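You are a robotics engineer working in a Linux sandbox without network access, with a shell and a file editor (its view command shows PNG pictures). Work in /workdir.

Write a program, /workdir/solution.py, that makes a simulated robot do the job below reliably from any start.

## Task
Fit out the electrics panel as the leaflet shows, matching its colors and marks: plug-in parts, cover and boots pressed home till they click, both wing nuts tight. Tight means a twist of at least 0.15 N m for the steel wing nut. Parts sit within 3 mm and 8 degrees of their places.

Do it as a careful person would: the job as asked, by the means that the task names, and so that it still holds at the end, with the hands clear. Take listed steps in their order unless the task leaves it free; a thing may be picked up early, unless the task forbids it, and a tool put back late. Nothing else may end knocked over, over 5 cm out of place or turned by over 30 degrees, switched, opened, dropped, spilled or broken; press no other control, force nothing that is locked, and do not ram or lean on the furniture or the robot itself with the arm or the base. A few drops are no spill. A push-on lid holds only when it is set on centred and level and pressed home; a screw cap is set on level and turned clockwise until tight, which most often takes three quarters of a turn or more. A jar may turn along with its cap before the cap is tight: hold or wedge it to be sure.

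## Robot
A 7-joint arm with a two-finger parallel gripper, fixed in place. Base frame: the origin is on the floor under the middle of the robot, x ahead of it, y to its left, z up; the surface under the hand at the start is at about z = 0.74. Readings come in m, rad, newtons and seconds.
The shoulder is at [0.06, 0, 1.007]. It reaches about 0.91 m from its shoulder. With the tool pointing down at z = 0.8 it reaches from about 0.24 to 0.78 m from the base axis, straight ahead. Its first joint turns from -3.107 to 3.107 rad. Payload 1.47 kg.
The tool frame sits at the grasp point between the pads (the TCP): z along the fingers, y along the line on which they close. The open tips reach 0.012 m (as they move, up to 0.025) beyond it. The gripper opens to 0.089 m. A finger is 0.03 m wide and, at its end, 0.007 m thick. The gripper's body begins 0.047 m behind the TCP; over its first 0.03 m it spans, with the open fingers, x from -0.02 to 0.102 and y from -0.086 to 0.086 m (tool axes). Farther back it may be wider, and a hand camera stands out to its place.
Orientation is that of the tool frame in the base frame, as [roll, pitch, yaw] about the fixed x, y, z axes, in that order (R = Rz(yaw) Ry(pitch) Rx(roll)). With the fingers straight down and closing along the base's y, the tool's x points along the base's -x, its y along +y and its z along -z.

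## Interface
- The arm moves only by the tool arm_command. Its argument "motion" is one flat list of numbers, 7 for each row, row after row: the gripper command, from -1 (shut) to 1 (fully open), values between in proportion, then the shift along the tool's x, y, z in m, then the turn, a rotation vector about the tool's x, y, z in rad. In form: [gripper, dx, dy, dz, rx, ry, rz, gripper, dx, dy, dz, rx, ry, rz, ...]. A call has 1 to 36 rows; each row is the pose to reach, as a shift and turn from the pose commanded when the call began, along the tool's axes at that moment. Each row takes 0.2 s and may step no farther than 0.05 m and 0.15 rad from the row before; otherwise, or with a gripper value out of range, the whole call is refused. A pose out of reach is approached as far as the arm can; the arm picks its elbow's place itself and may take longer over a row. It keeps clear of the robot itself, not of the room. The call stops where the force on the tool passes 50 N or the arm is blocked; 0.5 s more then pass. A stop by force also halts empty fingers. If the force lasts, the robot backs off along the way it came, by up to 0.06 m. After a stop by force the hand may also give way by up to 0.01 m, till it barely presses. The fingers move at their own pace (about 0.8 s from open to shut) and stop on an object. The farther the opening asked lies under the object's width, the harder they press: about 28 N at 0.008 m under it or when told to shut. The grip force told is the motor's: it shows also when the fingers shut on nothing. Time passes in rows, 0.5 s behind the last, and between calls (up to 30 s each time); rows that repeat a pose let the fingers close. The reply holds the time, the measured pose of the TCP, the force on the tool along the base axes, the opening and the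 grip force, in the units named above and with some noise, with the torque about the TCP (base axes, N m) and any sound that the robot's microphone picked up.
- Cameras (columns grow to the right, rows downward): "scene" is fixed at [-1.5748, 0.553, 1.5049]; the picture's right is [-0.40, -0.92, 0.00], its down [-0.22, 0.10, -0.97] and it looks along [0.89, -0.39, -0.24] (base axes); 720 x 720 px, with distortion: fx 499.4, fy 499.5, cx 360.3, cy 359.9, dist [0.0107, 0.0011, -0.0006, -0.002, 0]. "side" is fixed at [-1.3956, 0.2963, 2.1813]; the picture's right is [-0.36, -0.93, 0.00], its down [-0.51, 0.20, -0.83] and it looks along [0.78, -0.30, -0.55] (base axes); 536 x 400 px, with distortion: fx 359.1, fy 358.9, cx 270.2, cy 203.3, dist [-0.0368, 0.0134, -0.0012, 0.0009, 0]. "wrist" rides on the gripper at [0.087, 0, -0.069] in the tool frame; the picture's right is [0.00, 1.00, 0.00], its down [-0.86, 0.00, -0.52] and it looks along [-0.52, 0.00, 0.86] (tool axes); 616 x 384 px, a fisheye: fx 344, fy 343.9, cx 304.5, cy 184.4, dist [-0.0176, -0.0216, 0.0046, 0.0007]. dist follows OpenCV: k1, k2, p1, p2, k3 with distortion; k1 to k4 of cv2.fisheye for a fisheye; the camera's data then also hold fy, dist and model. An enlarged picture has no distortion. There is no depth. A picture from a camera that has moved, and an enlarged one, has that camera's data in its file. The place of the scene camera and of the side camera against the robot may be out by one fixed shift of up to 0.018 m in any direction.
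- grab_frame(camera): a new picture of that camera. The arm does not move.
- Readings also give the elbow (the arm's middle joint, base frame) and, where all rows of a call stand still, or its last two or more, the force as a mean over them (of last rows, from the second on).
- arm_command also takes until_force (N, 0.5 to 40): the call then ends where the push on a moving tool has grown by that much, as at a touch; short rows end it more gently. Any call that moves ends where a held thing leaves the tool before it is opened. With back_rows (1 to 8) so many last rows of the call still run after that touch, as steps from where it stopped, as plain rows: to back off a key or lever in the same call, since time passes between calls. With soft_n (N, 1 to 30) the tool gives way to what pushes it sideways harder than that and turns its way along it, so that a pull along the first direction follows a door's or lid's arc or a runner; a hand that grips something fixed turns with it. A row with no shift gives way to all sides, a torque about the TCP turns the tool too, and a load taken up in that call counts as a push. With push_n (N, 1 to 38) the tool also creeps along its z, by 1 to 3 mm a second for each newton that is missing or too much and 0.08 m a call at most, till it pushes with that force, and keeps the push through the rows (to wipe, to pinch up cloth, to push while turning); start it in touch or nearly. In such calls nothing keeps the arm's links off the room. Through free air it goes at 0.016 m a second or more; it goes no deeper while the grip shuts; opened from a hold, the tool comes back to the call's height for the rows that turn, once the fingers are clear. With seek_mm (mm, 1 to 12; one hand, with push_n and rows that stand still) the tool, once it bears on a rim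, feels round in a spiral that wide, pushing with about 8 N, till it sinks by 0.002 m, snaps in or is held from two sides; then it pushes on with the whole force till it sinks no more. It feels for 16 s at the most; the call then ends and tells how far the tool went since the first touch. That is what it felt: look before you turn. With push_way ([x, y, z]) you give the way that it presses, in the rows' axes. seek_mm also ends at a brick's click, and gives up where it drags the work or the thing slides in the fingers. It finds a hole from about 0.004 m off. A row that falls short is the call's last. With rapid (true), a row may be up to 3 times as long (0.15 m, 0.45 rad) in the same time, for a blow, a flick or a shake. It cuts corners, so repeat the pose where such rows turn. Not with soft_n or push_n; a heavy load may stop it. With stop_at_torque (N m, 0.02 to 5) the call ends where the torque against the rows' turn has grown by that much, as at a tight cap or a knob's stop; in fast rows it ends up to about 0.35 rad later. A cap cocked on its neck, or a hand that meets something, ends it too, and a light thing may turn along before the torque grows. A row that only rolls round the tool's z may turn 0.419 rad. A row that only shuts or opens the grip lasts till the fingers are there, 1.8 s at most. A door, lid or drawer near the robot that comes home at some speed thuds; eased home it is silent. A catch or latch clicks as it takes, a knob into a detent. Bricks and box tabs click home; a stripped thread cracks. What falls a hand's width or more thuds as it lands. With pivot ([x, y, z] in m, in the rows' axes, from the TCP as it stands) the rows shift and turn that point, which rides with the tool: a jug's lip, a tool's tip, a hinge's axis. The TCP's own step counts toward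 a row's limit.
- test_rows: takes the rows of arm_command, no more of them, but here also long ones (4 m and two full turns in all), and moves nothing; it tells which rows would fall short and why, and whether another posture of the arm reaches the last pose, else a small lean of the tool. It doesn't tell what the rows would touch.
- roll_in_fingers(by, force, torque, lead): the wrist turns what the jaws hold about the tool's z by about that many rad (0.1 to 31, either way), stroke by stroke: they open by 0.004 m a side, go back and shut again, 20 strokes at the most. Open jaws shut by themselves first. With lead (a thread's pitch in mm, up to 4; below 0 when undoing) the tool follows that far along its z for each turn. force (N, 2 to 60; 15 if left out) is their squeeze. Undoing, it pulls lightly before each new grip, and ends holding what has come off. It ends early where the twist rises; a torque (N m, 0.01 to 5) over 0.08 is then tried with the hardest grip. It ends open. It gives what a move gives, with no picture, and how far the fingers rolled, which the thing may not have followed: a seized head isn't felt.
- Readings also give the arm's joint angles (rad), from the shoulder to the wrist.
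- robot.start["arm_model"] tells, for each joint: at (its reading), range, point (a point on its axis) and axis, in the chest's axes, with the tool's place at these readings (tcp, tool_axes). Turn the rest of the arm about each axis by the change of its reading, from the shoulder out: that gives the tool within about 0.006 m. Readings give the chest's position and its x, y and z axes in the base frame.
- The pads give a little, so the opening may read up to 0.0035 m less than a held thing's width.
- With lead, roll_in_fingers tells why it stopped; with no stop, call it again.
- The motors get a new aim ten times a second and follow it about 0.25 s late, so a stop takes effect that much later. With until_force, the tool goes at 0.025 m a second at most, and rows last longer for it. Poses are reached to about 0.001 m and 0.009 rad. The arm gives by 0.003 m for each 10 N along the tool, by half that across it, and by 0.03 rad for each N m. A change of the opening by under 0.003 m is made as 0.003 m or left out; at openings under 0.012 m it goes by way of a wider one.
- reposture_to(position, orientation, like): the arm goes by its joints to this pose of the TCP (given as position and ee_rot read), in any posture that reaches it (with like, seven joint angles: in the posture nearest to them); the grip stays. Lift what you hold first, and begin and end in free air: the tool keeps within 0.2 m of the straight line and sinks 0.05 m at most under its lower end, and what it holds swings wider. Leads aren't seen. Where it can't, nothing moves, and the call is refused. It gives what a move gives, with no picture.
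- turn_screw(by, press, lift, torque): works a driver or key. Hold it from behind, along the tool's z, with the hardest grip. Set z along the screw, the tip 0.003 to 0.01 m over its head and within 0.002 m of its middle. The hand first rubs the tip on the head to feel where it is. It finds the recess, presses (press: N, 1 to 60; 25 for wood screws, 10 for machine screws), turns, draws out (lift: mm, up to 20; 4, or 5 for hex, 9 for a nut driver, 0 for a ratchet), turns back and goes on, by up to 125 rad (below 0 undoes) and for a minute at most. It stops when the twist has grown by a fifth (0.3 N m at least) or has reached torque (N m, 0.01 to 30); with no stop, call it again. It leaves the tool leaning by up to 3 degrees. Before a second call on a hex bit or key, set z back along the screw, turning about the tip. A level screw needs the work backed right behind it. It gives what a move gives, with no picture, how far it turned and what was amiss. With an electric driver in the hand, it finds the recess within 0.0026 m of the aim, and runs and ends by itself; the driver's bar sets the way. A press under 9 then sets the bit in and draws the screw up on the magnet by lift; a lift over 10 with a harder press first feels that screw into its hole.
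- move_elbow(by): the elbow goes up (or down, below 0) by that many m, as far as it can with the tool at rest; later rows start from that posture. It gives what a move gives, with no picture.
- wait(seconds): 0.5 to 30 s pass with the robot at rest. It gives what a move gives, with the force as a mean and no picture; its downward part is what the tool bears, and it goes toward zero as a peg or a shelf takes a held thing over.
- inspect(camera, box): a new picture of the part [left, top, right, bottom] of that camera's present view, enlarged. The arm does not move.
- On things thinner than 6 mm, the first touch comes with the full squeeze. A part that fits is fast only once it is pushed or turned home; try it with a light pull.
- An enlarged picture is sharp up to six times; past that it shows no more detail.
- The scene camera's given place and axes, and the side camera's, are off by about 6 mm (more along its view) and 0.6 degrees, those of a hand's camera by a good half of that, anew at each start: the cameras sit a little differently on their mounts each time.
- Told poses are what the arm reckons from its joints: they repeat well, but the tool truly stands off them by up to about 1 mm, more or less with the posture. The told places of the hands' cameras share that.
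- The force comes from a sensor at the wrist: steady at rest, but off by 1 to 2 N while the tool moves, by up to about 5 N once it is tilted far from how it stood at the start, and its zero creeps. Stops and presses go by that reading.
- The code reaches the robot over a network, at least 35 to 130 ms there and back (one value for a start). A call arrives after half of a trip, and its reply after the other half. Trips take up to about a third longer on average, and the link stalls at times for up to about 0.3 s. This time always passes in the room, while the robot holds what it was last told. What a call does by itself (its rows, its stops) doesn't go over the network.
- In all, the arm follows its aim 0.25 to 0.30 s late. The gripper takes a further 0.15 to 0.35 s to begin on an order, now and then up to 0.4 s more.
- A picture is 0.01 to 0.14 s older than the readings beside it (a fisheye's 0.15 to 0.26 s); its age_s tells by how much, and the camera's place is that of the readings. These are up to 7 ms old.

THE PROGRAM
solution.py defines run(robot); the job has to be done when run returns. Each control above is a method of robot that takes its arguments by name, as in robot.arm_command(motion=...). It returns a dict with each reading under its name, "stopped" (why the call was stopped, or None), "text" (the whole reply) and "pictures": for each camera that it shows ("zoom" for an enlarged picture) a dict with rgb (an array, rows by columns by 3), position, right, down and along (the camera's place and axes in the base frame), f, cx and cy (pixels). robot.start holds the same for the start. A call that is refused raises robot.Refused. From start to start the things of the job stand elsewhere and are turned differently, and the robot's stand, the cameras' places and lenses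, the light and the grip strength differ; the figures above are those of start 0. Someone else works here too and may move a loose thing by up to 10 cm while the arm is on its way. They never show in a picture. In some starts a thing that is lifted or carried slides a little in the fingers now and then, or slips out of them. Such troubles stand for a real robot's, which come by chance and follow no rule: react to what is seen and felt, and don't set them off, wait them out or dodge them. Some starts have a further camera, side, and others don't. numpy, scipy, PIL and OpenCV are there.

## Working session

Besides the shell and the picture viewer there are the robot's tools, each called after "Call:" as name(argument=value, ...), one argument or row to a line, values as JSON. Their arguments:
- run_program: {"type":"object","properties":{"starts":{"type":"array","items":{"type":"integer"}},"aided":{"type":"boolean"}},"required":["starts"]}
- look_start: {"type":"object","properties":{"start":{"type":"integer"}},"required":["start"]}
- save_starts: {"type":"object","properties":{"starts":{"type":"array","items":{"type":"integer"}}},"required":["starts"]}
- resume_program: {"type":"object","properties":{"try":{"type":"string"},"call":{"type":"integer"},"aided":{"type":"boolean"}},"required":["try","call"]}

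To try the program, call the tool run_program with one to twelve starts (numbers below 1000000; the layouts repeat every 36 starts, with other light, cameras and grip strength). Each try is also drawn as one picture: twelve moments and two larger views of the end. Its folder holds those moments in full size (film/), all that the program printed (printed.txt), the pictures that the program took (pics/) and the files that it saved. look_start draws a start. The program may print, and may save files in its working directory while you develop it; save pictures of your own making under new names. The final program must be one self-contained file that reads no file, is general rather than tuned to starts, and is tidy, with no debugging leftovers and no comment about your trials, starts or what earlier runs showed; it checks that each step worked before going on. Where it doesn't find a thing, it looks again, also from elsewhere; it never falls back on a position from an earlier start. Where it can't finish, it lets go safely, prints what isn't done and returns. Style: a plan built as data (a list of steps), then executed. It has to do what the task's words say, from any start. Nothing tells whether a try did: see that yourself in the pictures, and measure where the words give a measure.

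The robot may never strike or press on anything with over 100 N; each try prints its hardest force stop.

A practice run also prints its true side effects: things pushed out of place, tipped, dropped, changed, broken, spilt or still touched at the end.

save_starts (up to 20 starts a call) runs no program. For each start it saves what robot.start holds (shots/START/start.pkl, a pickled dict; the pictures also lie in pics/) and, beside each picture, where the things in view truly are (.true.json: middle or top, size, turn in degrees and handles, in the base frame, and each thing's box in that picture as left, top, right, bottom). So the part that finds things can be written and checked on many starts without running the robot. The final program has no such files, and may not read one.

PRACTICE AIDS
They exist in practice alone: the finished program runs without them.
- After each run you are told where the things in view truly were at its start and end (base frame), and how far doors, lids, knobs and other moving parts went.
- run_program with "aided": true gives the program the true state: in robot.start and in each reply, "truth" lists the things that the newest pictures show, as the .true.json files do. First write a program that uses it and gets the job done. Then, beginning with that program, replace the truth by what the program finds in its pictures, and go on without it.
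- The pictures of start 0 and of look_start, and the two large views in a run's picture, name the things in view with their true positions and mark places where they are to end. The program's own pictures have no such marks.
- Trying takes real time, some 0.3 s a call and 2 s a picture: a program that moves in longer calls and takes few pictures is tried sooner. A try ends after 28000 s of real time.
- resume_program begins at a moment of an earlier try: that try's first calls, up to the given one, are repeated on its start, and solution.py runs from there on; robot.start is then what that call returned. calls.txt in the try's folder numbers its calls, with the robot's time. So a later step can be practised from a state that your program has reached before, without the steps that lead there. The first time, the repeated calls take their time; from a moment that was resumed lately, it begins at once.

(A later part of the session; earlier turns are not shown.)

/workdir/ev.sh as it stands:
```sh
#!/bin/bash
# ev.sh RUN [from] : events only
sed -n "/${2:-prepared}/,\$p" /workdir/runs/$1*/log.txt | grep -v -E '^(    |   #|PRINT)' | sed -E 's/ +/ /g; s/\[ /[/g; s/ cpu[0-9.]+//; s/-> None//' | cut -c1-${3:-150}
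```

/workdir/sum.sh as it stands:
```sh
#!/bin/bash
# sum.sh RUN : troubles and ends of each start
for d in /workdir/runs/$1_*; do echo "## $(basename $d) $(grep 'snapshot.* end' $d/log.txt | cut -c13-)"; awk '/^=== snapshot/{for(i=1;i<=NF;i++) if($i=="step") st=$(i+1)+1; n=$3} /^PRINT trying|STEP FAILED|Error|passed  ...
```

```bash
cd /workdir; cat src/55_planner.py
```

```text
# ---------------------------------------------------------------- choosing grips

PLAY, RELEASE, HOVER = 4.5, 3.5, 35.0
FINGERINGS = [(0, 0), *itertools.product((42, 62, 88), (1, -1))]


@functools.lru_cache(maxsize=64)
def jaw_boxes(width, play):
    """The room that the hand takes while it shuts on a part or lets go of it."""
    return joined([hand_boxes(width), hand_boxes(width + 2 * play)])


def way_up(T):
    """The way up that keeps within the plane of the pads."""
    return unit(Z - T[2, 1] * T[:3, 1])


class Spot:
    """A pose of a part, and how well the hand gets at it there with each grip."""

    def __init__(self, chain, kind, pose, obstacles, play, anchor):
        self.chain, self.pose, self.obstacles, self.play, self.anchor = chain, pose, obstacles, play, anchor
        self.grips, costs, axes = kind.grips
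        upward = pose[2, :3] @ axes
        lean, roll = np.arccos(np.clip(-upward[:, 2], -1, 1)) / DEG, np.arcsin(np.clip(abs(upward[:, 1]), 0, 1)) / DEG
        sight = np.arcsin(upward @ unit((87, 0, -90))) / DEG
        self.effort = costs / 2 + (lean / 55) ** 2 + (roll / 18) ** 2 + (np.maximum(30 - sight, 0) / 22) ** 2
        self.effort[(lean > 76) | (roll > 28) | (sight < 8)] = np.inf
        self.tightness = functools.lru_cache(maxsize=None)(self._tightness)
        self.reaches = functools.lru_cache(maxsize=None)(self._reaches)

    def _tightness(self, index):
        grip = self.grips[index]
        T = self.pose @ grip.base
        room = clearance(moved(jaw_boxes(grip.width, self.play), T), self.obstacles, grip.shifts[0] @ T[:3, :3].T)
        return np.where(room > 0.4, 1 / (np.abs(room) + 0.5) - 0.22, np.inf)

    def _reaches(self, index, offset):
        T = self.pose @ self.grips[index].base @ shift(self.grips[index].shifts[0][offset])
        return self.chain.reaches(T, shift(1.3 * HOVER * way_up(T)) @ T)


Move = collections.namedtuple('Move', 'cost hold width spot')
Drag = collections.namedtuple('Drag', 'hand gap way')
NO_MOVE = Move(np.inf, None, None, None)


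def link(start, ends, bound=np.inf):
    """The best hold that serves both where a part lies and at one of the spots where it is wanted."""
    best = NO_MOVE._replace(cost=bound)
    efforts = np.array([start.effort + end.effort for end in ends])
    for which, index in zip(*np.unravel_index(np.argsort(efforts, axis=None), efforts.shape)):
        if efforts[which, index] >= best.cost:
            break
        grip, end = start.grips[index], ends[which]
        shifts, poorness = grip.shifts
        if not len(shifts) or np.isinf(end.tightness(index)).all():
            continue
        costs = efforts[which, index] + poorness + start.tightness(index) + end.tightness(index)
        offset = costs.argmin()
        if costs[offset] < best.cost and start.reaches(index, offset) and end.reaches(index, offset):
            best = Move(costs[offset], grip.base @ shift(shifts[offset]), grip.width, end)
    return best if best.spot else NO_MOVE


class Planner:
    """Finds the next move of a part toward its place, by way of halts where one grip won't do."""

    def __init__(self, bench):
        self.bench, self.chance = bench, np.random.default_rng(0)

    def spots(self, thing, poses, play=PLAY, anchor=None):
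        obstacles = self.bench.obstacles(thing)
        return [Spot(self.bench.arm.chain, thing.kind, T, obstacles, play, anchor) for T in poses]

    def seats(self, thing, pose, anchor):
        """The spots at which a part is let go in its seat; some parts need their firm grip there."""
        kind = thing.kind
        spots = self.spots(thing, kind.twins(pose)[:8], RELEASE, anchor)
        for spot in spots if kind.firm else ():
            spot.effort[[grip.width != kind.firm or grip.turn != 0 for grip in spot.grips]] = np.inf
        return spots

    def vacant(self, thing, T, *without):
        """Whether nothing is in the way of a part at this pose."""
        boxes = moved(thing.shape.cases, T)
        return all(clearance(boxes, moved(other.shape.cases, other.pose), horizon=9)[0] > (-0.6 if other.fixed else 8)
                   for other in self.bench.known(thing, *without))

    def laid(self, thing, places, anchor=None, rests=None):
        """Spots at which a part lies steadily at these places."""
        kind = thing.kind
        poses = [place @ T for place in places for rest in rests or kind.rests[:kind.steady] for T in kind.twins(rest)[:2]]
        return self.spots(thing, [T for T in poses if self.vacant(thing, T)], anchor=anchor)

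    def tops(self, names, turns=12):
        """Places on top of fitted parts."""
        return [other.pose @ shift(other.shape.hull[:, 2].max() * Z) @ spin(2 * np.pi * k / turns * Z)
                for other in self.bench.known() if other.fixed and other.name in names for k in range(turns)]

    def corners(self):
        """Places where a fuse lies across a corner, so that the fingers can reach below it."""
        blocks = [(self.bench.panel.pose @ shift(-62, -59.5, DECK), 27.7, 117)]
        blocks += [(place, 49, 77) for place in self.tops(['ignition unit'], 1)]
        return [T @ shift(x, y, 0) @ spin(heading(np.sign([-y, x])) * Z) @ shift(0, 9.4, 0)
                for T, length, width in blocks for x, y in rectangle(0, 0, length, width)]

    def clearings(self, thing, count=3):
        """Places on the table with the most room round them."""
        bench = self.bench
        points = [carry(bench.panel.pose, (x, y, 0)) for x in range(-140, 141, 20) for y in range(-420, 421, 20)]
        points = np.array([(x, y, bench.table()) for x, y, _ in points if 350 < np.hypot(x, y) < 660])
        probe = (np.array([[0, 0, 50.0]]), np.eye(3)[None], np.array([[1, 1, 48.0]]))
        room, places = clearance(probe, bench.clutter(thing), points, horizon=200.0), []
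        for _ in range(count):
            point = points[room.argmax()]
            places += [shift(point) @ spin(k * 30 * DEG * Z) for k in range(12)]
            room[np.linalg.norm(points - point, axis=1) < 120] = 0
        return places

    def perches(self, thing):
        """Raised spots at which a small part can be taken with a leaning hand."""
        if thing.name.endswith('fuse'):
            places = self.corners()
        else:
            places = self.tops(['relay', 'ignition unit'] if thing.name == 'wing nut' else ['ignition unit'])
        return self.laid(thing, places if thing.shape.radius < 35 else [], self.bench.panel)

    def floors(self, thing):
        return self.laid(thing, self.clearings(thing))

    def stands(self, thing):
        """Spots at which a part stands upright, ready for its firm grip."""
        if thing.name == 'wing nut':
            return self.laid(thing, self.tops(['relay', 'ignition unit']), self.bench.panel, UPRIGHT)[::2]
        rack = self.bench.named('rack')
        poses = [T for k in range(6) for T in thing.kind.twins(rack.pose @ shift(0, 30 * (k - 2.5), RACK_TOP))]
        return self.spots(thing, [T for T in poses if self.vacant(thing, T, rack)], anchor=rack)

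    def toward(self, thing, start, goals):
        """The move to one of the goals, or to a halt from which the next move gets there."""
        best = link(start, goals)
        cost = best.cost
        for halts in (self.perches, self.floors) if cost > 4.5 else ():
            rough = [((start.effort + halt.effort).min() + min((halt.effort + goal.effort).min() for goal in goals), halt)
                     for halt in halts(thing)]
            for least, halt in sorted(rough, key=lambda item: item[0]):
                if least + 2 >= cost:
                    break
                first = link(start, [halt], cost - 2)
                total = 2 + first.cost + (link(halt, goals, cost - 2 - first.cost).cost if first.spot else 0)
                if total < cost:
                    best, cost = first, total
            if best.spot:
                break
        return best

    def next_move(self, thing, goals):
        start, = self.spots(thing, [thing.pose])
        move = link(start, goals) if thing.kind.firm else self.toward(thing, start, goals)
        if thing.kind.firm and not move.spot:
            onward = [(link(stand, goals).cost, stand) for stand in self.stands(thing)]
            for cost, stand in onward:
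                stand.effort += cost - min(cost for cost, _ in onward) if cost < np.inf else cost
            move = self.toward(thing, start, [stand for _, stand in onward]) if onward else move
        return move if move.spot else self.aside(thing)

    def aside(self, thing):
        """The move to a clearing or, where the jaws can't take a part safely, a drag to where they can."""
        start, = self.spots(thing, [thing.pose])
        move = link(start, self.floors(thing), 7.0)
        move = move if move.spot else next(self.drags(thing), None) or link(start, self.floors(thing))
        if move is NO_MOVE:
            raise Trouble(f'there is no way to grip the {thing.name}')
        return move

    def ways(self, thing, obstacles):
        """Ways to slide a part into the open: short and free ones first, with a little chance so that retries differ."""
        bench, ways = self.bench, []
        foot, ahead = carry(thing.pose, thing.shape.hull)[:, 2].min(), heading(bench.panel.pose[:3, 0])
        centres, axes, halves = moved(thing.shape.cases, thing.pose)
        core = (centres, axes, np.maximum(halves - 3, 0.1))
        for length, angle in itertools.product((20, 35, 50, 70, 95, 125), range(0, 360, 15)):
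            way = length * level(ahead + angle * DEG)
            room = clearance(core, obstacles, np.linspace(0 * way, way, length // 4))
            end = np.r_[(thing.middle() + way)[:2], bench.floor(thing, thing.middle() + way)]
            if room.min() > min(-2.2, room[0] - 1) and end[2] < foot + 3:
                spot, = self.spots(thing, [frame(level(heading(thing.pose[:3, 0])), Z, end) @ thing.kind.rests[0]], PLAY + 2)
                toppling = abs(unit(way) @ thing.pose[:3, 1]) * bool(thing.kind.firm)
                ways.append((30 * min(room.min(), 1) + 40 * toppling - 10 * (foot - end[2]) - length
                             - 30 * link(spot, [spot], 6.0).cost + 25 * self.chance.random(), way))
        return [way for merit, way in ranked(ways) if merit > -np.inf]

    def drags(self, thing):
        """Ways to move a part with a fingertip: from behind it if there is room, or else from on top."""
        obstacles, hull = self.bench.obstacles(thing), carry(thing.pose, thing.shape.hull)
        body, top = moved(thing.shape.cases, thing.pose), hull[hull[:, 2] > hull[:, 2].max() - 1].mean(0)
        floors = [self.bench.table() + height for height in (1.5, 7.5) if hull[:, 2].min() - 3 < self.bench.table() + height < top[2] - 2]
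        ways = self.ways(thing, obstacles)
        for way, floor in itertools.product(ways, floors):
            for T, gap in self.fingerings(np.r_[thing.middle()[:2], floor], way):
                steps = np.outer(np.arange(thing.shape.radius + 24), -unit(way))
                gaps = clearance(moved(hand_boxes(gap), T), body, steps)
                if gaps.min() < -1.5 and gaps[-1] > 2.5:
                    back = steps[np.flatnonzero(gaps <= 2.5)[-1] + 1]
                    yield from self.sweeps(shift(back) @ T, gap, way + 3 * unit(way), obstacles, 0)
        for way in ways:
            for T, gap in self.fingerings(top - unit(way) * np.ptp(hull @ unit(way)) / 8, way):
                yield from self.sweeps(T, gap, way, obstacles, 5)

    def fingerings(self, point, way):
        """Poses of the hand with one fingertip, or both shut, at a point; broadside to a way first."""
        ahead = heading(self.bench.panel.pose[:3, 0])
        faces = [start + turn * DEG for start in (heading(way), ahead) for turn in (90, -90, 0, 180)] + [heading(point)]
        for lean, face, (gap, finger) in itertools.product((0, 20, 35, 50), faces, FINGERINGS):
            yield hand_pose(point, face, lean * DEG) @ shift(14 * bool(lean), finger * (gap / 2 + 3), -fingertip(gap)), gap

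    def sweeps(self, T, gap, way, obstacles, dip):
        """The drag that begins at or just beside a pose of the hand, if there is room for it."""
        path = np.linspace(0 * way, way, 2 + int(np.linalg.norm(way) / 6))
        offsets = np.outer((0, 1.5, -1.5, 3, -3, 4.5, -4.5), T[:3, 1])
        room = clearance(moved(hand_boxes(gap), T), obstacles, (offsets[:, None] + path).reshape(-1, 3), 1.4)
        room = room.reshape(len(offsets), -1).min(1).round(1)
        T = shift(offsets[room.argmax()]) @ T
        if room.max() > 0.7 and self.bench.arm.chain.reaches(T, raised(T, HOVER), shift(way) @ T):
            yield Drag(raised(T, -dip), gap, way)
```

```bash
cd /workdir; cat src/60_hands.py src/65_wrench.py
```

```text
# ---------------------------------------------------------------- handling

MOST_PUSH = 45.0
PROBES = [(0, 0), (1.3, 0), (-1.3, 0), (0, 1.3), (0, -1.3), (2.4, 0.8), (-2.4, -0.8), (2.4, -0.8), (-2.4, 0.8)]


class Hands:
    """Takes parts, puts them down and presses them home."""

    def __init__(self, bench, planner):
        self.bench, self.planner, self.arm = bench, planner, bench.arm
        self.load = self.seating = self.width = self.posture = None

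    def take(self, thing, move):
        """Grips a part and lifts it."""
        arm, bench = self.arm, self.bench
        goal = thing.pose @ move.hold
        up = way_up(goal)
        arm.grip(move.width + 2 * PLAY)
        arm.travel(shift(HOVER * up) @ goal, bench.obstacles())
        view, others = bench.view(thing.middle(), thing.shape.radius + 6), bench.others(thing)
        poses = [fit(thing.shape, T, [view], (2, 2, 0.05, 0.2, 0.2, 3), (3, 2, 1, 0.6, 0.4), others)
                 for T in (thing.pose, align(thing.kind, thing.pose, view, 5, others))]
        merit, pose = ranked((rating(thing.kind, T, [view], others), T) for T in poses)[0]
        if merit < 0.7 * thing.enough:
            thing.lose()
            raise Trouble(f'the {thing.name} is not where it was')
        thing.pose, goal = pose, pose @ move.hold
        arm.line(shift((HOVER - 8) * up) @ goal)
        if arm.touch(goal, 6, step=5) > 2.5:
            raise Trouble(f'something is in the way of the fingers at the {thing.name}')
        arm.grip(move.width - 10)
        self.load, self.width, self.posture = thing, move.width, arm.aim
        self.seating = self.centred(inverse(arm.pose) @ pose, move.hold)
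        thing.lose()
        thing.handled, thing.enough = True, LIKELY
        arm.line(shift(HOVER * up) @ arm.aim, step=12)
        self.feel()

    @staticmethod
    def centred(seating, hold):
        """A part's pose in the hand once the jaws have squared it up."""
        off = seating @ hold
        return shift(off[:3, 3] * (1, 0, 1)) @ spin(rotvec(off)[1] * Y) @ inverse(hold)

    def holding(self):
        return max(self.width - 4, 1.2) < self.arm.gap < self.width + 2

    def feel(self):
        if not self.holding():
            raise Trouble(f'the {self.load.name} is not in the fingers')

    def sight(self, view, others):
        """Measures the held part anew: it sits as it was gripped, unless the view clearly shows that it has slid."""
        arm, kind = self.arm, KINDS.get(f'squeezed {self.load.name}', self.load.kind)
        pose, jaws = arm.pose @ self.seating, arm.pose[:3, 1]
        middle = carry(pose, kind.shape.middle)
        for shape, T in others:
            if np.linalg.norm(carry(T, shape.middle) - middle) < shape.radius + 120:
                view.discount(shape, T, [(kind.shape, pose), *[other for other in others if other[1] is not T]])
        across = unit(cross(jaws, middle - view.eye))
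        downs = [-way_up(arm.pose), arm.pose[:3, :3] @ self.posture[:3, :3].T @ -way_up(self.posture)]
        guesses = [(1.4, across, 0, 0, (0.5, 0.3, 0.03, 0.4, 0.15, 0.4))]
        guesses += [(1.2, down, slide, 0, (2, 0.3, 0.2, 0.4, 0.5, 0.4)) for down in downs for slide in (2, 4, 6, 8)]
        guesses += [(1.0, way, slide, turn, (3, 0.3, 2, 0.4, 8, 0.4)) for turn in (-12, 0, 12)
                    for way, slide in [(downs[0], 5), *itertools.product([across], (-6, -3, 0, 3, 6))]]
        poses = [fit(kind.shape, shift(middle + slide * way) @ spin(turn * DEG * jaws) @ shift(-middle) @ pose, [view], slack,
                     (2.5, 1.6, 1, 0.6, 0.4, 0.3)[odds > 1:], others, frame(way, cross(way, jaws))[:3, :3])
                 for odds, way, slide, turn, slack in guesses]
        merits = np.array([odds * rating(kind, T, [view], others, 0.2) for (odds, *_), T in zip(guesses, poses)])
        if merits.max() < 0.15:
            raise Trouble(f'the {self.load.name} cannot be made out in the fingers')
        self.seating = inverse(arm.pose) @ poses[merits.argmax()]

    def carry_to(self, target):
        self.arm.travel(target @ inverse(self.seating), self.bench.obstacles(), [moved(self.load.shape.cases, self.seating)])
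        self.feel()

    def bring(self, target, height, anchor):
        """Carries the part to above a pose, measures it and what it is to go on, and gives the pose as seen from there."""
        arm, bench, thing = self.arm, self.bench, self.load
        self.carry_to(raised(target, height))
        site = carry(target, thing.shape.middle)
        views = [bench.view([site + height * Z, site], thing.shape.radius + 4)]
        if self.width != thing.kind.firm:
            self.sight(views[0], bench.others())
        if anchor is None:
            return target
        views.append(bench.view(site, 70))
        others = bench.others(anchor) + [(thing.shape, arm.pose @ self.seating)]
        seen = fit(anchor.shape, anchor.pose, views, (1, 1, 0.08, 0.05, 0.05, 0.15), (2, 1.4, 1, 0.6, 0.4, 0.3), others)
        if rating(anchor.kind, seen, views, others) < 0.25 and not anchor.fixed:
            anchor.lose()
            raise Trouble(f'the {anchor.name} is not where it was')
        return seen @ inverse(anchor.pose) @ target

    def lower(self, target, start, end, force):
        """Lowers the part from one height above a pose toward another; tells at which height it met resistance."""
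        self.arm.line(raised(target, start) @ inverse(self.seating))
        height = end + self.arm.touch(raised(target, end) @ inverse(self.seating), force, 1.0 + force / 6)
        self.feel()
        return height

    def enter(self, seat, anchor, depth, inside, end, force):
        """Leads the part into a seat that begins `depth` above home, feeling round till it is below `inside`."""
        seen, self.arm.sounds = self.bring(seat, depth + 9, anchor), []
        camera = spin(heading(self.arm.camera()[:3, 3] - seen[:3, 3]) * Z)
        for x, y in PROBES:
            height = self.lower(shift(carry(camera, (x, y, 0))) @ seen, depth + 3, end, force)
            if height < inside:
                return seen
            self.arm.line(raised(self.arm.aim, depth + 7 - height))
        raise Trouble(f'the {self.load.name} does not go in')

    def release(self, play):
        arm, thing = self.arm, self.load
        thing.pose, self.load = arm.pose @ self.seating, None
        arm.grip(self.width + 2 * play)
        arm.line(shift(HOVER * way_up(arm.aim)) @ arm.aim, step=12)

    def lay(self, spot):
        """Puts the part down at a halt."""
        thing = self.load
        if spot.anchor is not None and spot.anchor.name == 'rack':
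            self.enter(spot.pose, spot.anchor, 6.6, 3.5, -1.5, 3)
        else:
            self.lower(self.bring(spot.pose, 14, spot.anchor), 6, -2, 3)
        self.release(PLAY)
        thing.pose = spot.pose

    def drag(self, thing, move):
        """Slides a part along with a fingertip, bearing on it lightly if the tip has come down on its top."""
        arm = self.arm
        arm.grip(move.gap)
        arm.travel(raised(move.hand, HOVER), self.bench.obstacles())
        arm.line(raised(move.hand, 18))
        if arm.touch(move.hand, 3) > 1.5:
            arm.line(raised(arm.aim, -1.8))
        arm.touch(shift(move.way) @ arm.aim, 15, step=5)
        thing.pose = shift(move.way) @ thing.pose
        arm.line(shift(-2 * unit(move.way)) @ arm.aim)
        arm.line(raised(arm.aim, HOVER), step=12)

    def relocate(self, thing, move):
        """Brings a part to a halt, and finds out how it has come to lie there."""
        if isinstance(move, Drag):
            self.drag(thing, move)
        else:
            self.take(thing, move)
            self.lay(move.spot)
        self.bench.locate(thing)

    def press(self, thing, seat):
        """Presses on the top of a part with shut fingers; tells whether it clicked or lies at home."""
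        arm, bench = self.arm, self.bench
        top, obstacles = carry(seat, thing.shape.hull[:, 2].max() * Z), bench.obstacles(thing)
        goals = [hand_pose(top + fingertip(2) * Z, heading(seat[:3, 0]) + k * np.pi / 2, lean * DEG)
                 for lean in (0, 10, -10) for k in range(4)]
        goal = next((T for T in goals if clearance(moved(hand_boxes(2), T), obstacles)[0] > 2
                     and arm.chain.reaches(raised(T, HOVER), T)), None)
        if goal is None:
            raise Trouble(f'there is no way to press the {thing.name}')
        arm.grip(0)
        arm.travel(raised(goal, 24), bench.obstacles())
        arm.line(raised(goal, 16))
        proud = arm.touch(raised(goal, -3), 4) - 3
        if not -2 < proud < 10:
            raise Trouble(f'the {thing.name} does not stand in its seat')
        clicked = arm.push(goal[2, 3] - 2.5, MOST_PUSH)
        arm.line(raised(goal, HOVER))
        return clicked or proud < 1

    def recover(self):
        """Gets the hand empty and clear of things."""
        arm, thing = self.arm, self.load
        arm.aim = arm.pose
        if thing is not None and thing.fixed:
            return self.release(RELEASE)
        if thing is not None:
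            thing.haunts.insert(0, arm.pose[:3, 3])
        if arm.pose[2, 3] < self.bench.table() + 170:
            arm.line(shift(HOVER * way_up(arm.aim)) @ arm.aim, step=12)
        if thing is not None and arm.gripping():
            self.set_aside()
        self.load = None

    def set_aside(self):
        """Puts down whatever is in the fingers, where there is room."""
        arm, thing = self.arm, self.load
        for place in self.planner.clearings(thing):
            pose = spin(heading(place[:3, 0]) * Z) @ self.posture @ self.seating
            hull = carry(pose, thing.shape.hull)
            target = shift(place[:3, 3] - np.r_[hull[:, :2].mean(0), hull[:, 2].min()]) @ pose
            hand = raised(target, 25) @ inverse(self.seating)
            if arm.chain.reaches(hand) and clearance(moved(hand_boxes(89), hand), self.bench.obstacles())[0] > 3:
                try:
                    arm.travel(hand, self.bench.obstacles(), [moved(thing.shape.cases, self.seating, 5.0)])
                except Trouble:
                    continue
                break
        if arm.gripping():
            arm.touch(raised(arm.aim, self.bench.table() - arm.aim[2, 3]), 4, step=3)
        self.width = arm.gap
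        self.release(PLAY)
        thing.lose()

    def withdraw(self):
        """Leaves the hand empty and well above the work."""
        arm = self.arm
        self.recover()
        arm.line(arm.chain.above(arm.aim, self.bench.table() + 260, arm.joints)[0], step=30)


PITCH, STROKE_END = 1 / (2 * np.pi), 2.6
NUT_HOLD = frame(X, -Z, (0, 0, 11 + fingertip(2.9)))


class Wrench:
    """Turns a wing nut that the fingers hold by its wings."""

    def __init__(self, hands):
        self.hands, self.arm = hands, hands.arm

    def wound_back(self, poses, hold):
        """That pose of the nut at which the wrist has most room to go clockwise."""
        postures = [self.arm.chain.solve(T @ hold) for T in poses]
        return poses[np.argmin([np.inf if q is None else (q[6] + STROKE_END) % (2 * np.pi) for q in postures])]

    def grasp(self, nut):
        """Takes hold of a nut that is on its rod."""
        arm, hands = self.arm, self.hands
        goal = self.wound_back(nut.kind.twins(nut.pose), NUT_HOLD) @ NUT_HOLD
        arm.grip(16)
        arm.travel(raised(goal, HOVER), hands.bench.obstacles())
        arm.line(raised(goal, 12))
        if arm.touch(goal, 6, step=4) > 2.5:
            raise Trouble('something is in the way of the fingers at the wing nut')
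        arm.grip(0)
        hands.load, hands.width, hands.seating = nut, nut.kind.firm, inverse(NUT_HOLD)
        hands.feel()

    def room(self):
        """How far the wrist may still turn, after a new grip if it is near its end."""
        arm, hands = self.arm, self.hands
        if arm.joints[6] > STROKE_END - 0.8:
            axis = ((arm.aim + arm.pose) / 2 @ hands.seating)[:2, 3]
            arm.grip(46)
            arm.line(frame(arm.aim[:3, 0], -Z, np.r_[axis, (arm.aim @ hands.seating)[2, 3]] + NUT_HOLD[:3, 3]))
            hands.seating = inverse(NUT_HOLD)
            if not arm.twist(-np.pi, 0, 0.35, 0.4):
                raise Trouble('the open fingers have caught on something')
            arm.grip(0)
            hands.feel()
        return STROKE_END - arm.joints[6]

    def start(self):
        """Turns the nut that rests on its rod until a light pull shows that the thread has taken it."""
        arm = self.arm
        start, angle = raised(arm.aim, -1.5), STROKE_END - arm.joints[6]
        for _ in range(3):
            arm.rest()
            zero = arm.force[2]
            arm.line(start)
            if not arm.twist(angle, PITCH * angle, 0.25, 0.25):
                raise Trouble('the wing nut binds on its rod')
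            arm.line(raised(arm.aim, 3.2), rest=3)
            self.hands.feel()
            if arm.force[2] - zero < -2:
                return arm.line(raised(arm.aim, -1.7))
            arm.line(raised(arm.aim, 3))
            arm.twist(-angle, 0, 0.3, 0.25)
        raise Trouble('the wing nut does not take its thread')

    def run_down(self, height):
        """Spins the nut down its rod to a height."""
        angle = ((self.arm.aim @ self.hands.seating)[2, 3] - height) / PITCH
        while angle > 0.1:
            stroke = min(angle, self.room())
            if not self.arm.twist(stroke, PITCH * stroke, 0.26, 0.25):
                return
            angle -= stroke

    def tighten(self, torque):
        """Turns the nut slowly until, at rest, it bears this twist."""
        arm = self.arm
        for _ in range(16):
            stroke = self.room()
            arm.rest()
            if arm.torque[2] < torque / 2 and arm.twist(stroke, PITCH * stroke, 0.07, torque / 2):
                continue
            for _ in range(8):
                arm.line(arm.aim @ spin(0.05 * Z), rest=2)
                if arm.torque[2] > torque:
                    return
        raise Trouble('the wing nut does not come tight')
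```

```bash
cd /workdir; cat src/70_plan.py src/80_run.py; cat xr.py; cat dev.py
```

```text
# ---------------------------------------------------------------- the job

# Parts that lie on or against the panel are moved off it while it is still bare.
Clear = collections.namedtuple('Clear', 'parts')
# A part's seat is given in the frame of what it goes on. It meets that `depth` above home, has surely
# entered below `inside`, and is let go no higher than `proud`.
Fit = collections.namedtuple('Fit', 'part on seat depth inside proud finish')
# A nut is turned until it bears the torque, then undone by an angle.
Tighten = collections.namedtuple('Tighten', 'part on seat torque undo')

FAR_ROD, NEAR_ROD = (70, 95, 103), (-70, 95, 103)
SMALL_PARTS = ['red boot', 'black boot', *[f'{colour} fuse' for colour in FUSES]]
PLAN = [
    Clear([*SMALL_PARTS, 'wing nut']),
    Fit('ignition unit', 'panel', (58, -59, DECK), 8, 7.5, 3, 'press'),
    *[Fit('relay', 'panel', (-6, 11 - 45 * k, DECK), 11, 9, 4, 'press') for k in range(3)],
    Fit('flasher', 'panel', (-6, -124, DECK), 11, 9, 4, 'press'),
    *[Fit(f'{colour} fuse', 'panel', (-62, -12 - 19 * k, DECK), 6.6, 8, 0, 'push') for k, colour in enumerate(FUSES)],
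    Fit('cover', 'panel', (-62, -59.5, 17), 21, 7, 1, 'press'),
    Fit('pad', 'panel', (0, 95, 6), 15.5, 10, 7, 'set'),
    Fit('battery', 'panel', (0, 95, 12), 9.5, 4, -1, 'set'),
    Fit('bar', 'panel', (0, 95, 97), 14, 4, 0, 'set'),
    # One nut alone would tip the bar, so both are run down first and then tightened in turn.
    Fit('wing nut', 'panel', FAR_ROD, 8, 7.2, 0, 'screw'),
    Fit('wing nut', 'panel', NEAR_ROD, 8, 7.2, 0, 'screw'),
    Tighten('wing nut', 'panel', NEAR_ROD, 0.3, 1.5),
    *[Tighten('wing nut', 'panel', rod, 0.35, 0) for rod in (FAR_ROD, NEAR_ROD, FAR_ROD)],
    Fit('red boot', 'battery', (38, -18.8, 85), 8, 9, 0, 'push'),
    Fit('black boot', 'battery', (-38, -18.8, 85), 8, 9, 0, 'push'),
]
SEARCH_ORDER = [['pad', 'rack', 'battery'], ['bar', 'ignition unit'], ['cover', 'flasher'], ['cradle', *['relay'] * 3],
                SMALL_PARTS, ['wing nut'] * 2]
TRIES, HOPS = 8, 6


class Job:
    def __init__(self, robot):
        self.arm = Arm(robot)
        self.bench = Bench(self.arm)
        self.planner = Planner(self.bench)
        self.hands = Hands(self.bench, self.planner)
        self.wrench = Wrench(self.hands)
        self.mishaps = (Trouble, robot.Refused, ArithmeticError, LookupError, ValueError)

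    def persist(self, action, *arguments, tries=TRIES):
        """Does something, beginning anew with an empty hand each time it goes wrong."""
        for _ in range(tries):
            try:
                return action(*arguments)
            except self.mishaps as mishap:
                print(f'trying again: {mishap}')
                self.hands.recover()
        raise Trouble(f'it went wrong {tries} times')

    def prepare(self):
        self.bench.find_panel()
        self.bench.calibrate()
        self.bench.survey(SEARCH_ORDER)

    def crowds(self, thing):
        """Whether a part lies on the panel, or so near that fitted parts would bar the way to it."""
        x, y, _ = carry(inverse(self.bench.panel.pose), thing.middle())
        return abs(x) < (135 if y > 30 else 112) and -163 < y < 180

    def clear(self, thing):
        self.bench.locate(thing)
        for _ in range(HOPS):
            if not self.crowds(thing):
                return
            self.hands.relocate(thing, self.planner.aside(thing))

    def seat(self, step):
        return self.bench.named(step.on).pose @ shift(step.seat)

    def height(self, thing, step):
        """How high a part stands in its seat, or infinity if it is not in it."""
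        offset = inverse(self.seat(step)) @ thing.pose
        turned = 0 if step.finish == 'screw' else min(np.linalg.norm(rotvec(T)) for T in thing.kind.twins(offset))
        square = np.hypot(*offset[:2, 3]) < 2.6 and offset[2, 2] > np.cos(8 * DEG) and turned < 9 * DEG
        return offset[2, 3] if square else np.inf

    def fetch(self, thing, step):
        """Gets a part into the hand, with a grip that serves to fit it; gives the seat that goes with this grip."""
        bench, planner, hands = self.bench, self.planner, self.hands
        for _ in range(HOPS):
            goals = planner.seats(thing, raised(self.seat(step), step.proud), bench.named(step.on))
            move = planner.next_move(thing, goals)
            if isinstance(move, Move) and move.spot in goals:
                hands.take(thing, move)
                return raised(move.spot.pose, -step.proud)
            hands.relocate(thing, move)
        raise Trouble(f'the {thing.name} does not come into the right grip')

    def insert(self, thing, step):
        """Leads a part into its seat and keeps hold of it; gives the seat as seen from there."""
        seat = self.fetch(thing, step)
        if step.finish == 'screw':
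            seat = self.wrench.wound_back([seat @ spin(k * 15 * DEG * Z) for k in range(24)], inverse(self.hands.seating))
        return self.hands.enter(seat, self.bench.named(step.on), step.depth, step.inside, step.proud, 8)

    def fit(self, thing, step):
        bench, hands, arm = self.bench, self.hands, self.arm
        if thing.fixed:
            return
        if thing.name.endswith('fuse'):
            bench.locate(bench.named('rack'))
        bench.locate(thing)
        seat, arm.sounds = self.seat(step), []
        if self.height(thing, step) > (2.5 if step.finish == 'set' else min(step.inside, step.depth)):
            seat = self.insert(thing, step)
        elif step.finish == 'screw':
            self.wrench.grasp(thing)
        if step.finish == 'screw':
            self.wrench.start()
            thing.fixed = True
            self.wrench.run_down(seat[2, 3] + 1.2)
            return hands.release(RELEASE)
        if hands.load and step.finish == 'push':
            arm.push(arm.pose[2, 3] - 3.5, MOST_PUSH)
        if hands.load:
            hands.release(RELEASE)
        thing.pose = seat
        if step.finish == 'set':
            home = bench.examine(thing) > SURE and abs(self.height(thing, step)) < 2.5
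        else:
            home = arm.clicked() or hands.press(thing, seat)
        if not home:
            raise Trouble(f'the {thing.name} is not home')
        thing.fixed = True

    def tighten(self, step):
        nut = min((thing for thing in self.bench.known() if thing.name == step.part),
                  key=lambda thing: apart(thing.pose, self.seat(step))[0])
        self.wrench.grasp(nut)
        self.wrench.tighten(step.torque)
        if step.undo:
            self.arm.twist(-step.undo, -PITCH * step.undo, 0.2, 2.0)
        self.hands.release(RELEASE)

    def do(self, step):
        if isinstance(step, Clear):
            for thing in self.bench.known():
                if thing.name in step.parts and self.crowds(thing):
                    with contextlib.suppress(Trouble):
                        self.persist(self.clear, thing, tries=3)
            return
        if isinstance(step, Tighten):
            return self.persist(self.tighten, step)
        thing = next(thing for thing in self.bench.things if thing.name == step.part and not thing.fixed)
        self.persist(self.fit, thing, step)


def describe(step):
    if isinstance(step, Clear):
        return 'clear the panel'
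    return f'{"tighten" if isinstance(step, Tighten) else "fit"} the {step.part}'


def run(robot):
    job, steps = Job(robot), list(PLAN)
    try:
        job.persist(job.prepare)
        while steps:
            job.do(steps[0])
            steps.pop(0)
    except job.mishaps as mishap:
        print(f'giving up: {mishap}')
    with contextlib.suppress(*job.mishaps):
        job.hands.withdraw()
    print(f'not done: {", ".join(map(describe, steps))}' if steps else 'the panel is fitted out')
# dev harness: logging, overlays, snapshots
import pickle,time,base64,traceback,sys,resource
np.set_printoptions(precision=2,suppress=True,linewidth=200)
class Dev:
    limit=5000; calls=0; views=[]; n=0; job=None; t0=0; lines=[]; all={}
def log(*a):
    with open('log.txt','a') as f: f.write(' '.join(map(str,a))+'\n')
def show(T): return 'p%s r%s'%(T[:3,3].round(1),(Rotation.from_matrix(T[:3,:3]).as_euler('xyz')/DEG).round(1))
def local(T):
    P=Dev.job.bench.panel.pose
    return T if P is None else inverse(P)@T
def desc(T): return 'L%d%s'%(round(np.arccos(np.clip(-T[2,2],-1,1))/DEG),'u' if T[2,0]>0.02 else 'd' if T[2,0]<-0.02 else '')+(' R%d'%(np.arcsin(T[2,1])/DEG) if abs(T[2,1])>0.05 else '')
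class Proxy:
    def __init__(s,robot,start): s.r=robot; s.Refused=robot.Refused; s.start=start
    def __getattr__(s,n):
        def f(**k):
            if time.time()-Dev.t0>Dev.limit: raise TimeoutError('dev time limit')
            try: o=getattr(s.r,n)(**k)
            except s.Refused as e:
                log('   REFUSED',n,e,Dev.job.arm.joints.round(2),np.round(k.get('like',0),2)); raise
            Dev.calls+=1
            if n=='inspect':
                Dev.truth=o.get('truth')
                for t in Dev.truth or (): Dev.all[t['name'],tuple(t['centre'])]=t
            if n!='inspect' and (n!='wait' or 'heard' in o['text']) and Dev.job:
                p=carry(local(np.eye(4)),np.array(o['position'])*1000); kk={a:b for a,b in k.items() if a not in('motion','position','orientation','like')}
                snd=' '.join(l for l in o['text'].split('\n') if l.startswith('heard'))
                log('   #%d t%.0f %s%s %s p%s F%s M%s g%.1f %s %s'%(Dev.calls,o['t'],n[:3],len(k.get('motion',()))//7 or '',kk or '',p.round(1),np.round(o['ft_force'],1),np.round(o['torque'],2),o['finger_gap']*1000,str(o['stopped'] or '').replace('the force on the tool changed by as much as was asked','FORCE').split('; the commanded')[0][:140],snd))
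                with open('text.txt','a') as g: g.write('# %d %s\n'%(Dev.calls,o['text']))
            return o
        return f
_rating=rating
def rating(kind,T,views,others=(),play=0.8):
    m=_rating(kind,T,views,others,play)
    for v in views:
        fits=v.__dict__.setdefault('fits',{})
        if m>=fits.get(id(kind),(-1,))[0]: fits[id(kind)]=(m,kind,T,others)
    return m
_view=Bench.view
def view(self,points,margin):
    flush(True); v=_view(self,points,margin); v.no=Dev.calls; v.tool=self.arm.pose; v.gap=self.arm.gap; Dev.views.append(v); return v
Bench.view=view
def flush(dead=False):
    names={id(k):n for n,k in KINDS.items()}; keep=[]
    for v in Dev.views:
        if dead and sys.getrefcount(v)>3: keep.append(v); continue
        im=np.ascontiguousarray(v.rgb.astype(np.uint8)[:,:,::-1]); tx=[]
        for m,kind,T,others in getattr(v,'fits',{}).values():
            p,px,n,o=v.edges(kind.shape,T,others); tx.append('%s %.2f'%(names[id(kind)][:9],m))
            for q,k in zip(px,o): cv2.circle(im,tuple(np.round(q*8).astype(int)),8,(255,0,255) if k else (0,255,0),-1,cv2.LINE_AA,3)
        im=im[::-1,::-1].copy(); cv2.putText(im,'; '.join(tx[:3]),(3,im.shape[0]-8),0,0.6,(0,255,255),2)
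        cv2.imwrite('v%04d.jpg'%v.no,im,[cv2.IMWRITE_JPEG_QUALITY,90])
        pickle.dump(dict(rgb=v.rgb.astype(np.uint8),position=v.told[:3,3]/1000,right=v.told[:3,0],down=v.told[:3,1],along=v.told[:3,2],f=v.focal,cx=v.centre[0],cy=v.centre[1],tool=v.tool,gap=v.gap,fits=[(m,names[id(k)],T) for m,k,T,o in getattr(v,'fits',{}).values()]),open('v%04d.pkl'%v.no,'wb'))
    Dev.views=keep
def brief(x):
    if isinstance(x,Thing): return x.name+(' '+show(local(x.pose)) if x.pose is not None else '')
    if isinstance(x,Move): return 'move %.1f w%.0f -> %s %s'%(x.cost,x.width,desc(x.spot.pose@x.hold),show(local(x.spot.pose))) if x.spot else 'NO MOVE'
    if isinstance(x,Drag): return 'drag %s %s g%d way %s'%(desc(x.hand),show(local(x.hand)),x.gap,(x.way@Dev.job.bench.panel.pose[:3,:3]).round())
    if isinstance(x,np.ndarray) and x.shape==(4,4): return show(local(x))
    if isinstance(x,(Fit,Tighten)): return x.part
    if isinstance(x,Spot): return 'spot'
    if isinstance(x,tuple): return '('+', '.join(map(brief,x))+')'
    if isinstance(x,list): return '[%d]'%len(x)
    if isinstance(x,(float,np.floating)): return '%.2f'%x
    return str(x)[:60]
NAMES={'battery pad':'pad','small battery':'battery','hold-down bar':'bar','steel wing nut':'wing nut','red terminal boot':'red boot','black terminal boot':'black boot','fuse cover':'cover','pad rest':'rest','unit rest':'cradle','fuse strip':'rack'}
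def true(thing,T):
    m=carry(T,thing.shape.middle); c=[t for t in getattr(Dev,'truth',None) or () if NAMES.get(t['name'],t['name'])==thing.name]
    if not c: return ''
    t=min(c,key=lambda t:np.linalg.norm(np.array(t['centre'])*1000-m)); return 'TRUE%s tilt%s'%((np.array(t['centre'])*1000-m).round(1),t['tilt'])
def trace(cls,names):
    for n in names.split():
        if not hasattr(cls,n): continue
        def w(self,*a,_f=getattr(cls,n),_n=n,**k):
            before=[x.name if isinstance(x,Thing) else '' for x in a[:1]]; h=Dev.job.hands; s0=h.seating; t=time.process_time()
            try: o=_f(self,*a,**k)
            except Trouble as e:
                log(_n,'TROUBLE',e); raise
            ex=''
            if _n=='examine': ex=show(local(a[0].pose))
            if _n=='take': ex='pick '+desc(Dev.job.arm.pose)
            if _n=='bring': c=a[0]; ex='in-hand change '+show(shift(carry(h.seating,h.load.shape.middle)-carry(s0,h.load.shape.middle))@spin(rotvec(h.seating@inverse(s0))))
            if _n=='bring': ex+=' '+true(h.load,Dev.job.arm.pose@h.seating)
            if _n=='examine': ex+=' '+true(a[0],a[0].pose)
            log('%s(%s) -> %s %s cpu%.1f'%(_n,', '.join(before),brief(o),ex,time.process_time()-t))
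            if _n in('take','bring'): snapshot(_n)
            return o
        setattr(cls,n,w)
trace(Bench,'examine search overlook'); trace(Planner,'next_move aside'); trace(Hands,'take bring lower press recover drag'); trace(Wrench,'start tighten')
def snapshot(tag=''):
    j=Dev.job; a=j.arm; h=j.hands; flush()
    st={k:v for k,v in a.robot.start.items() if k!='pictures' and k!='truth'}
    st['pictures']={'wrist':dict(a.lens,rgb=None)}
    pickle.dump(dict(start=st,mount=a.mount,opening=a.opening,aim=a.aim,tint=j.bench.tint,things=[(t.name,t.pose,t.fixed) for t in j.bench.things],calls=Dev.calls,
        hands=(j.bench.things.index(h.load) if h.load else None,h.seating,h.width),posture=h.posture,truth=Dev.all,handled=[t.handled for t in j.bench.things]),open('state%d.pkl'%Dev.calls,'wb'))
    if tag not in('take','bring'): log('=== snapshot',Dev.calls,tag,'t %.0f real %.0f cpu %.0f MB %.0f'%(a.reply['t'],time.time()-Dev.t0,time.process_time(),resource.getrusage(0).ru_maxrss/1e3))
def begin(robot):
    Dev.t0=time.time()
    if not STATE:
        Dev.job=Job(Proxy(robot,robot.start)); return Dev.job
    S=pickle.loads(base64.b64decode(STATE)); S['start']['pictures']['wrist']['rgb']=np.zeros((384,616,3),np.uint8)
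    j=Dev.job=Job(Proxy(robot,S['start'])); a=j.arm; b=j.bench; Dev.calls=S['calls']
    a.read(robot.start); a.aim=S.get('aim',a.pose); a.mount,a.opening,b.tint=S['mount'],S['opening'],S['tint']
    b.things=[]
    for n,T,f in S['things']:
        t=Thing(n,T); t.fixed=t.handled=f; b.things.append(t)
    for t,f in zip(b.things,S.get('handled',())): t.handled=f; t.enough=LIKELY if f else SURE
    b.panel=b.things[0]; k,j.hands.seating,j.hands.width=S['hands']; j.hands.load=None if k is None else b.things[k]; j.hands.posture=S.get('posture')
    return j
def run(robot):
    j=begin(robot)
    try: script(j)
    except Exception: log(traceback.format_exc())
    try: snapshot('end')
    except Exception: log(traceback.format_exc())
Job.persist.__kwdefaults__['tries']=4
def steps(j,ks):
    for k in ks:
        try: j.do(PLAN[k])
        except Trouble as e: log('STEP FAILED',k,PLAN[k][0],e); return
        snapshot('after step %d %s'%(k,PLAN[k][0]))
def prep(j):
    j.persist(j.prepare); snapshot('prepared'); Dev.truth=list(Dev.all.values()); log('    mount',show(j.arm.mount),show(j.bench.panel.pose))
    for t in j.bench.things: log('   ',brief(t),true(t,t.pose) if t.pose is not None else 'MISSING')
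def whole(j):
    prep(j)
    steps(j,range(len(PLAN)))
    j.hands.withdraw()
def print(*a):
    log('PRINT',*a)
    if sys.exc_info()[0] not in(None,Trouble): log('CRASH',traceback.format_exc())
import glob,pickle,sys,time
for _f in sorted(glob.glob('/workdir/src/[0-9]*.py')): exec(compile(open(_f).read(),_f,'exec'))
np.set_printoptions(precision=2,suppress=True,linewidth=160)
def load(f): return pickle.load(open(f,'rb'))
def overlay(v,items,others=(),gain=1):
    im=np.ascontiguousarray((255*(v.rgb/255)**(1/gain)).astype(np.uint8)[:,:,::-1])
    for shape,T in items:
        p,px,n,o=v.edges(shape,T,others)
        for q,k in zip(px,o): cv2.circle(im,tuple(np.round(q*8).astype(int)),9,(255,0,255) if k else (0,255,0),-1,cv2.LINE_AA,3)
    return im
def sheet(ims,cols,out='/workdir/m.png',sc=1,rot=False):
    ims=[cv2.resize(i[::-1,::-1] if rot else i,None,fx=sc,fy=sc,interpolation=cv2.INTER_AREA) for i in ims]
    H=max(i.shape[0] for i in ims); W=max(i.shape[1] for i in ims)
    M=np.zeros((-(-len(ims)//cols)*H,cols*W,3),np.uint8)
    for k,i in enumerate(ims): M[k//cols*H:k//cols*H+i.shape[0],k%cols*W:k%cols*W+i.shape[1]]=i
    cv2.imwrite(out,M)
def show(T): return 'p=%s r=%s'%(T[:3,3].round(2),(Rotation.from_matrix(T[:3,:3]).as_euler('xyz')/DEG).round(2))
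def refine_dims(build,D,free,groups,reaches=(3,2,1,0.6,0.4,0.3,0.3),slack=(1,1,1,.5,.5,.5),others=()):
    """groups: list of [views,T]; returns dims"""
    D=dict(D); nd=len(free); ng=len(groups)
    drift=np.zeros(nd+6*ng)
    prior=np.diag(np.r_[[1/2.**2]*nd,np.tile(1/(np.array(slack)*[1,1,1,DEG,DEG,DEG])**2,ng)])
    for reach in reaches:
        S=build(**D); Sp=[build(**{**D,k:D[k]+1e-4}) for k in free]; B=[]
        for g,(views,T) in enumerate(groups):
            mid=carry(T,S.middle)
            for v in views:
                p,r,o,w=match_edges(v,S,T,reach,others)
                if not len(p): continue
                J=np.zeros((len(p),nd+6*ng))
                for k,s in enumerate(Sp):
                    q=v.edges(s,T,others)[0]
                    if len(q)==len(p): J[:,k]=((q-p)*r).sum(1)/1e-4
                J[:,nd+6*g:nd+6*g+6]=np.hstack([r,np.cross(p-mid,r)]); B.append((J,o,w))
        J,o,w=joined(B); st=robust_step(J,o,w,reach,prior,drift); drift+=st
        for k,n in enumerate(free): D[n]+=st[k]
        for g in range(ng):
            s=st[nd+6*g:nd+6*g+6]; T=groups[g][1]; mid=carry(T,S.middle); groups[g][1]=shift(mid+s[:3])@spin(s[3:])@shift(-mid)@T
    print({k:round(float(D[k]),2) for k in free},'rms %.3f'%np.sqrt(np.average(np.minimum((o-J@st)**2,.09),weights=w)))
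    return D
NAMES={'battery pad':'pad','small battery':'battery','hold-down bar':'bar','steel wing nut':'wing nut','red terminal boot':'red boot','black terminal boot':'black boot','fuse cover':'cover','pad rest':'rest','unit rest':'cradle','fuse strip':'rack'}
ALL=['pad','rack','battery','bar','ignition unit','rest','cover','flasher','cradle']+['relay']*3+['red boot','black boot']+[c+' fuse' for c in('green','red','yellow','beige','blue','white')]+['wing nut']*2
def survey(run):
    D=load(run+'/survey.pkl'); st=int(run.split('start')[1])%36
    a=Arm(type('R',(),dict(start=load(f'/workdir/shots/{st}/start.pkl')))); b=Bench(a); b.panel.pose=D['panel']; a.mount=D['mount']
    V=[View(P,D['mount'],[(hand_shape(round(P['gap'])),P['tool'])]) for P in D['log']]
    b.tint=np.median([v.tint for v in V[7:17]],0); b.tints=[v.tint for v in V]
    for v in V: v.tint=b.tint
    from tr import truth
    tr={}
    for t in D['truth']+truth(st): tr[(NAMES.get(t['name'],t['name']),tuple(t['centre']))]=t
    return D,b,V,tr
def state(f):
    S=load(f); S['start']['pictures']['wrist']['rgb']=np.zeros((384,616,3),np.uint8)
    j=Job(type('R',(),dict(start=S['start'],Refused=KeyError))); a,b=j.arm,j.bench; a.mount,a.opening,b.tint=S['mount'],S['opening'],S['tint']
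    b.things=[]
    for n,T,fx in S['things']:
        t=Thing(n,T); t.fixed=fx; b.things.append(t)
    for t,f in zip(b.things,S.get('handled',())): t.handled=f
    b.panel=b.things[0]; k,j.hands.seating,j.hands.width=S['hands']; j.hands.load=None if k is None else b.things[k]
    return j
def loadview(f,j):
    P=load(f); v=View(P,j.arm.mount,[(hand_shape(round(P['gap'])),P['tool'])],j.bench.tint); v.fits=P['fits']; v.tool=P['tool']; return v
```

```bash
cd /workdir; cp -r src src_bak9; ls runs | tail -12; ./sum.sh 049
```

```text
048_start61
048_start65
048_start66
049_start101
049_start102
049_start72
049_start77
049_start83
049_start84
049_start93
049_start95
049_start97
## 049_start101  1879 end t 2635 real 2622 cpu 180 MB 379
  s0 (from 52): the black boot cannot be made out in the fingers
  s4 #388 FORCE STOP heard: snap
  s6 (from 455): the green fuse does not go in
  s11 (from 973): the white fuse does not go in
  s11 (from 973): the white fuse does not go in
  s12 (from 1227): the cover is not home
## 049_start102  744 end t 1068 real 1182 cpu 145 MB 362
  s6 (from 398): the green fuse does not go in
  s6 (from 398): the green fuse does not go in
  s6 (from 398): the green fuse does not go in
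  s6 (from 398): the green fuse does not go in
  s6 (from 398): STEP FAILED 6 green fuse it went wrong 4 times
## 049_start72  1626 end t 2307 real 2226 cpu 237 MB 339
  s2 #162 FORCE STOP heard: snap
  s5 (from 256): the flasher is not in the fingers
  s6 (from 316): the green fuse is not in the fingers
  s11 (from 804): the white fuse does not go in
  s11 (from 804): the white fuse does not go in
  s11 (from 804): the white fuse does not go in
  s16 (from 1281): the wing nut is not in the fingers
  s16 (from 1281): the wing nut is nowhere to be seen
  s16 (from 1281): there is no way to grip the wing nut
  s16 (from 1281): the wing nut is not in the fingers
  s16 (from 1281): STEP FAILED 16 wing nut it went wrong 4 times
## 049_start77  973 end t 1292 real 1317 cpu 104 MB 365
  s11 (from 800): the white fuse does not go in
  s11 (from 800): the white fuse is not in the fingers
  s11 (from 800): the white fuse is not in the fingers
  s11 (from 800): the white fuse is not in the fingers
  s11 (from 800): STEP FAILED 11 white fuse it went wrong 4 times
## 049_start83  1460 end t 2158 real 2101 cpu 224 MB 347
  s3 #303 FORCE STOP heard: snap
  s8 (from 572): the yellow fuse does not go in
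  s9 (from 759): the beige fuse is not where it was
  s9 (from 759): the beige fuse is not where it was
  s9 (from 759): the arm fell short (the held thing left the tool; the commanded pose is now the measured one)
  s10 (from 901): the blue fuse is not in the fingers
  s10 (from 901): the blue fuse does not go in
  s10 #1016  heard: thud
  s11 (from 1125): the white fuse does not go in
  s12 (from 1279): the arm fell short (None)
  s12 (from 1279): there is no way to press the cover
  s12 (from 1279): there is no way to press the cover
  s12 (from 1279): there is no way to grip the cover
  s12 (from 1279): STEP FAILED 12 cover it went wrong 4 times
## 049_start84  1958 end t 2757 real 2799 cpu 217 MB 336
  s7 (from 407): the red fuse does not go in
  s8 (from 577): the yellow fuse is not in the fingers
  s10 (from 921): the blue fuse does not go in
  s11 (from 1089): the white fuse does not go in
  s16 (from 1439): the wing nut does not take its thread
  s23 (from 1902): the black boot is not where it was
## 049_start93  2069 end t 2859 real 2943 cpu 224 MB 486
  s0 (from 120): the white fuse is not in the fingers
  s6 (from 487): the green fuse does not go in
  s7 #722 FORCE STOP  
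  s9 (from 830): the beige fuse does not go in
  s9 (from 830): the beige fuse does not go in
  s9 (from 830): row 1 steps farther than a row can; nothing moved
  s11 (from 1234): the white fuse does not go in
## 049_start95  205 end t 340 real 468 cpu 90 MB 361
  s1 (from 153): the arm fell short (stopped in row 5: the held thing left the tool; the commanded pose is now the measured one)
  s1 (from 153): there is no free way
  s1 (from 153): there is no free way
  s1 (from 153): there is no free way
  s1 (from 153): STEP FAILED 1 ignition unit it went wrong 4 times
## 049_start97  1229 end t 1660 real 1613 cpu 137 MB 325
  s0 (from 52): the red fuse is not in the fingers
  s6 (from 337): the green fuse does not go in
  s11 (from 853): the white fuse does not go in
  s12 (from 1033): there is no way to press the cover
  s12 (from 1033): the cover is nowhere to be seen
  s12 (from 1033): the cover is nowhere to be seen
  s12 (from 1033): the cover is nowhere to be seen
  s12 (from 1033): STEP FAILED 12 cover it went wrong 4 times
```

```bash
cd /workdir; for s in 101 102 72 77 83 84 93 97; do echo "## $s"; ./ev.sh 049_start$s 'after step 5' 170 | sed -n '1,/after step 11/p' | grep -E -B2 'lower.*|TROUBLE' | grep -E 'bring|TROUBLE' | awk '{print}' | grep -B1 TROUBLE | grep -v '^--' | cut -c1-170; done
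```

```text
## 101
## 102
## 72
bring TROUBLE the green fuse is not in the fingers
## 77
bring() -> p[-150.2 -238.5 15.2] r[0. 0.1 -0.1] in-hand change p[1.7 0. 4.5] r[0. -0. -0.] TRUE[-3.9 3.3 0.5] tilt0
take TROUBLE the white fuse is not in the fingers
bring() -> p[-150.2 -238.1 15.2] r[0. 0.1 -0.1] in-hand change p[0.8 -0.2 7.8] r[-0. 0. -0.] TRUE[-5.5 4.8 2.9] tilt14
take TROUBLE the white fuse is not in the fingers
take TROUBLE the white fuse is not in the fingers
## 83
bring() -> p[-62.4 -49.6 26.1] r[0. -0. 180.] in-hand change p[0. 0. 0.] r[0. 0. 0.] TRUE[-0.2 -0.3 -1.5] tilt0
take TROUBLE the beige fuse is not where it was
take TROUBLE the beige fuse is not where it was
bring() -> p[-150.6 -268.2 15. ] r[0.1 0.1 -0. ] in-hand change p[0.4 0. 0.4] r[0. -0. -0.] TRUE[0.3 -0.3 -0.9] tilt0
bring TROUBLE the arm fell short (the held thing left the tool; the commanded pose is now the measured one)
bring() -> p[-62.3 -68.4 26.1] r[0. -0. -180.] in-hand change p[0. 0. 0.] r[0. 0. 0.] TRUE[-0.1 0. -1.5] tilt0
bring TROUBLE the blue fuse is not in the fingers
## 84
bring() -> p[-150.7 -209.9 14.3] r[0.2 0. 0.4] in-hand change p[3.2 0. 3.6] r[0. 13.3 -0. ] TRUE[-2.9 2.8 -1. ] tilt9
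take TROUBLE the yellow fuse is not in the fingers
## 93
## 97
```

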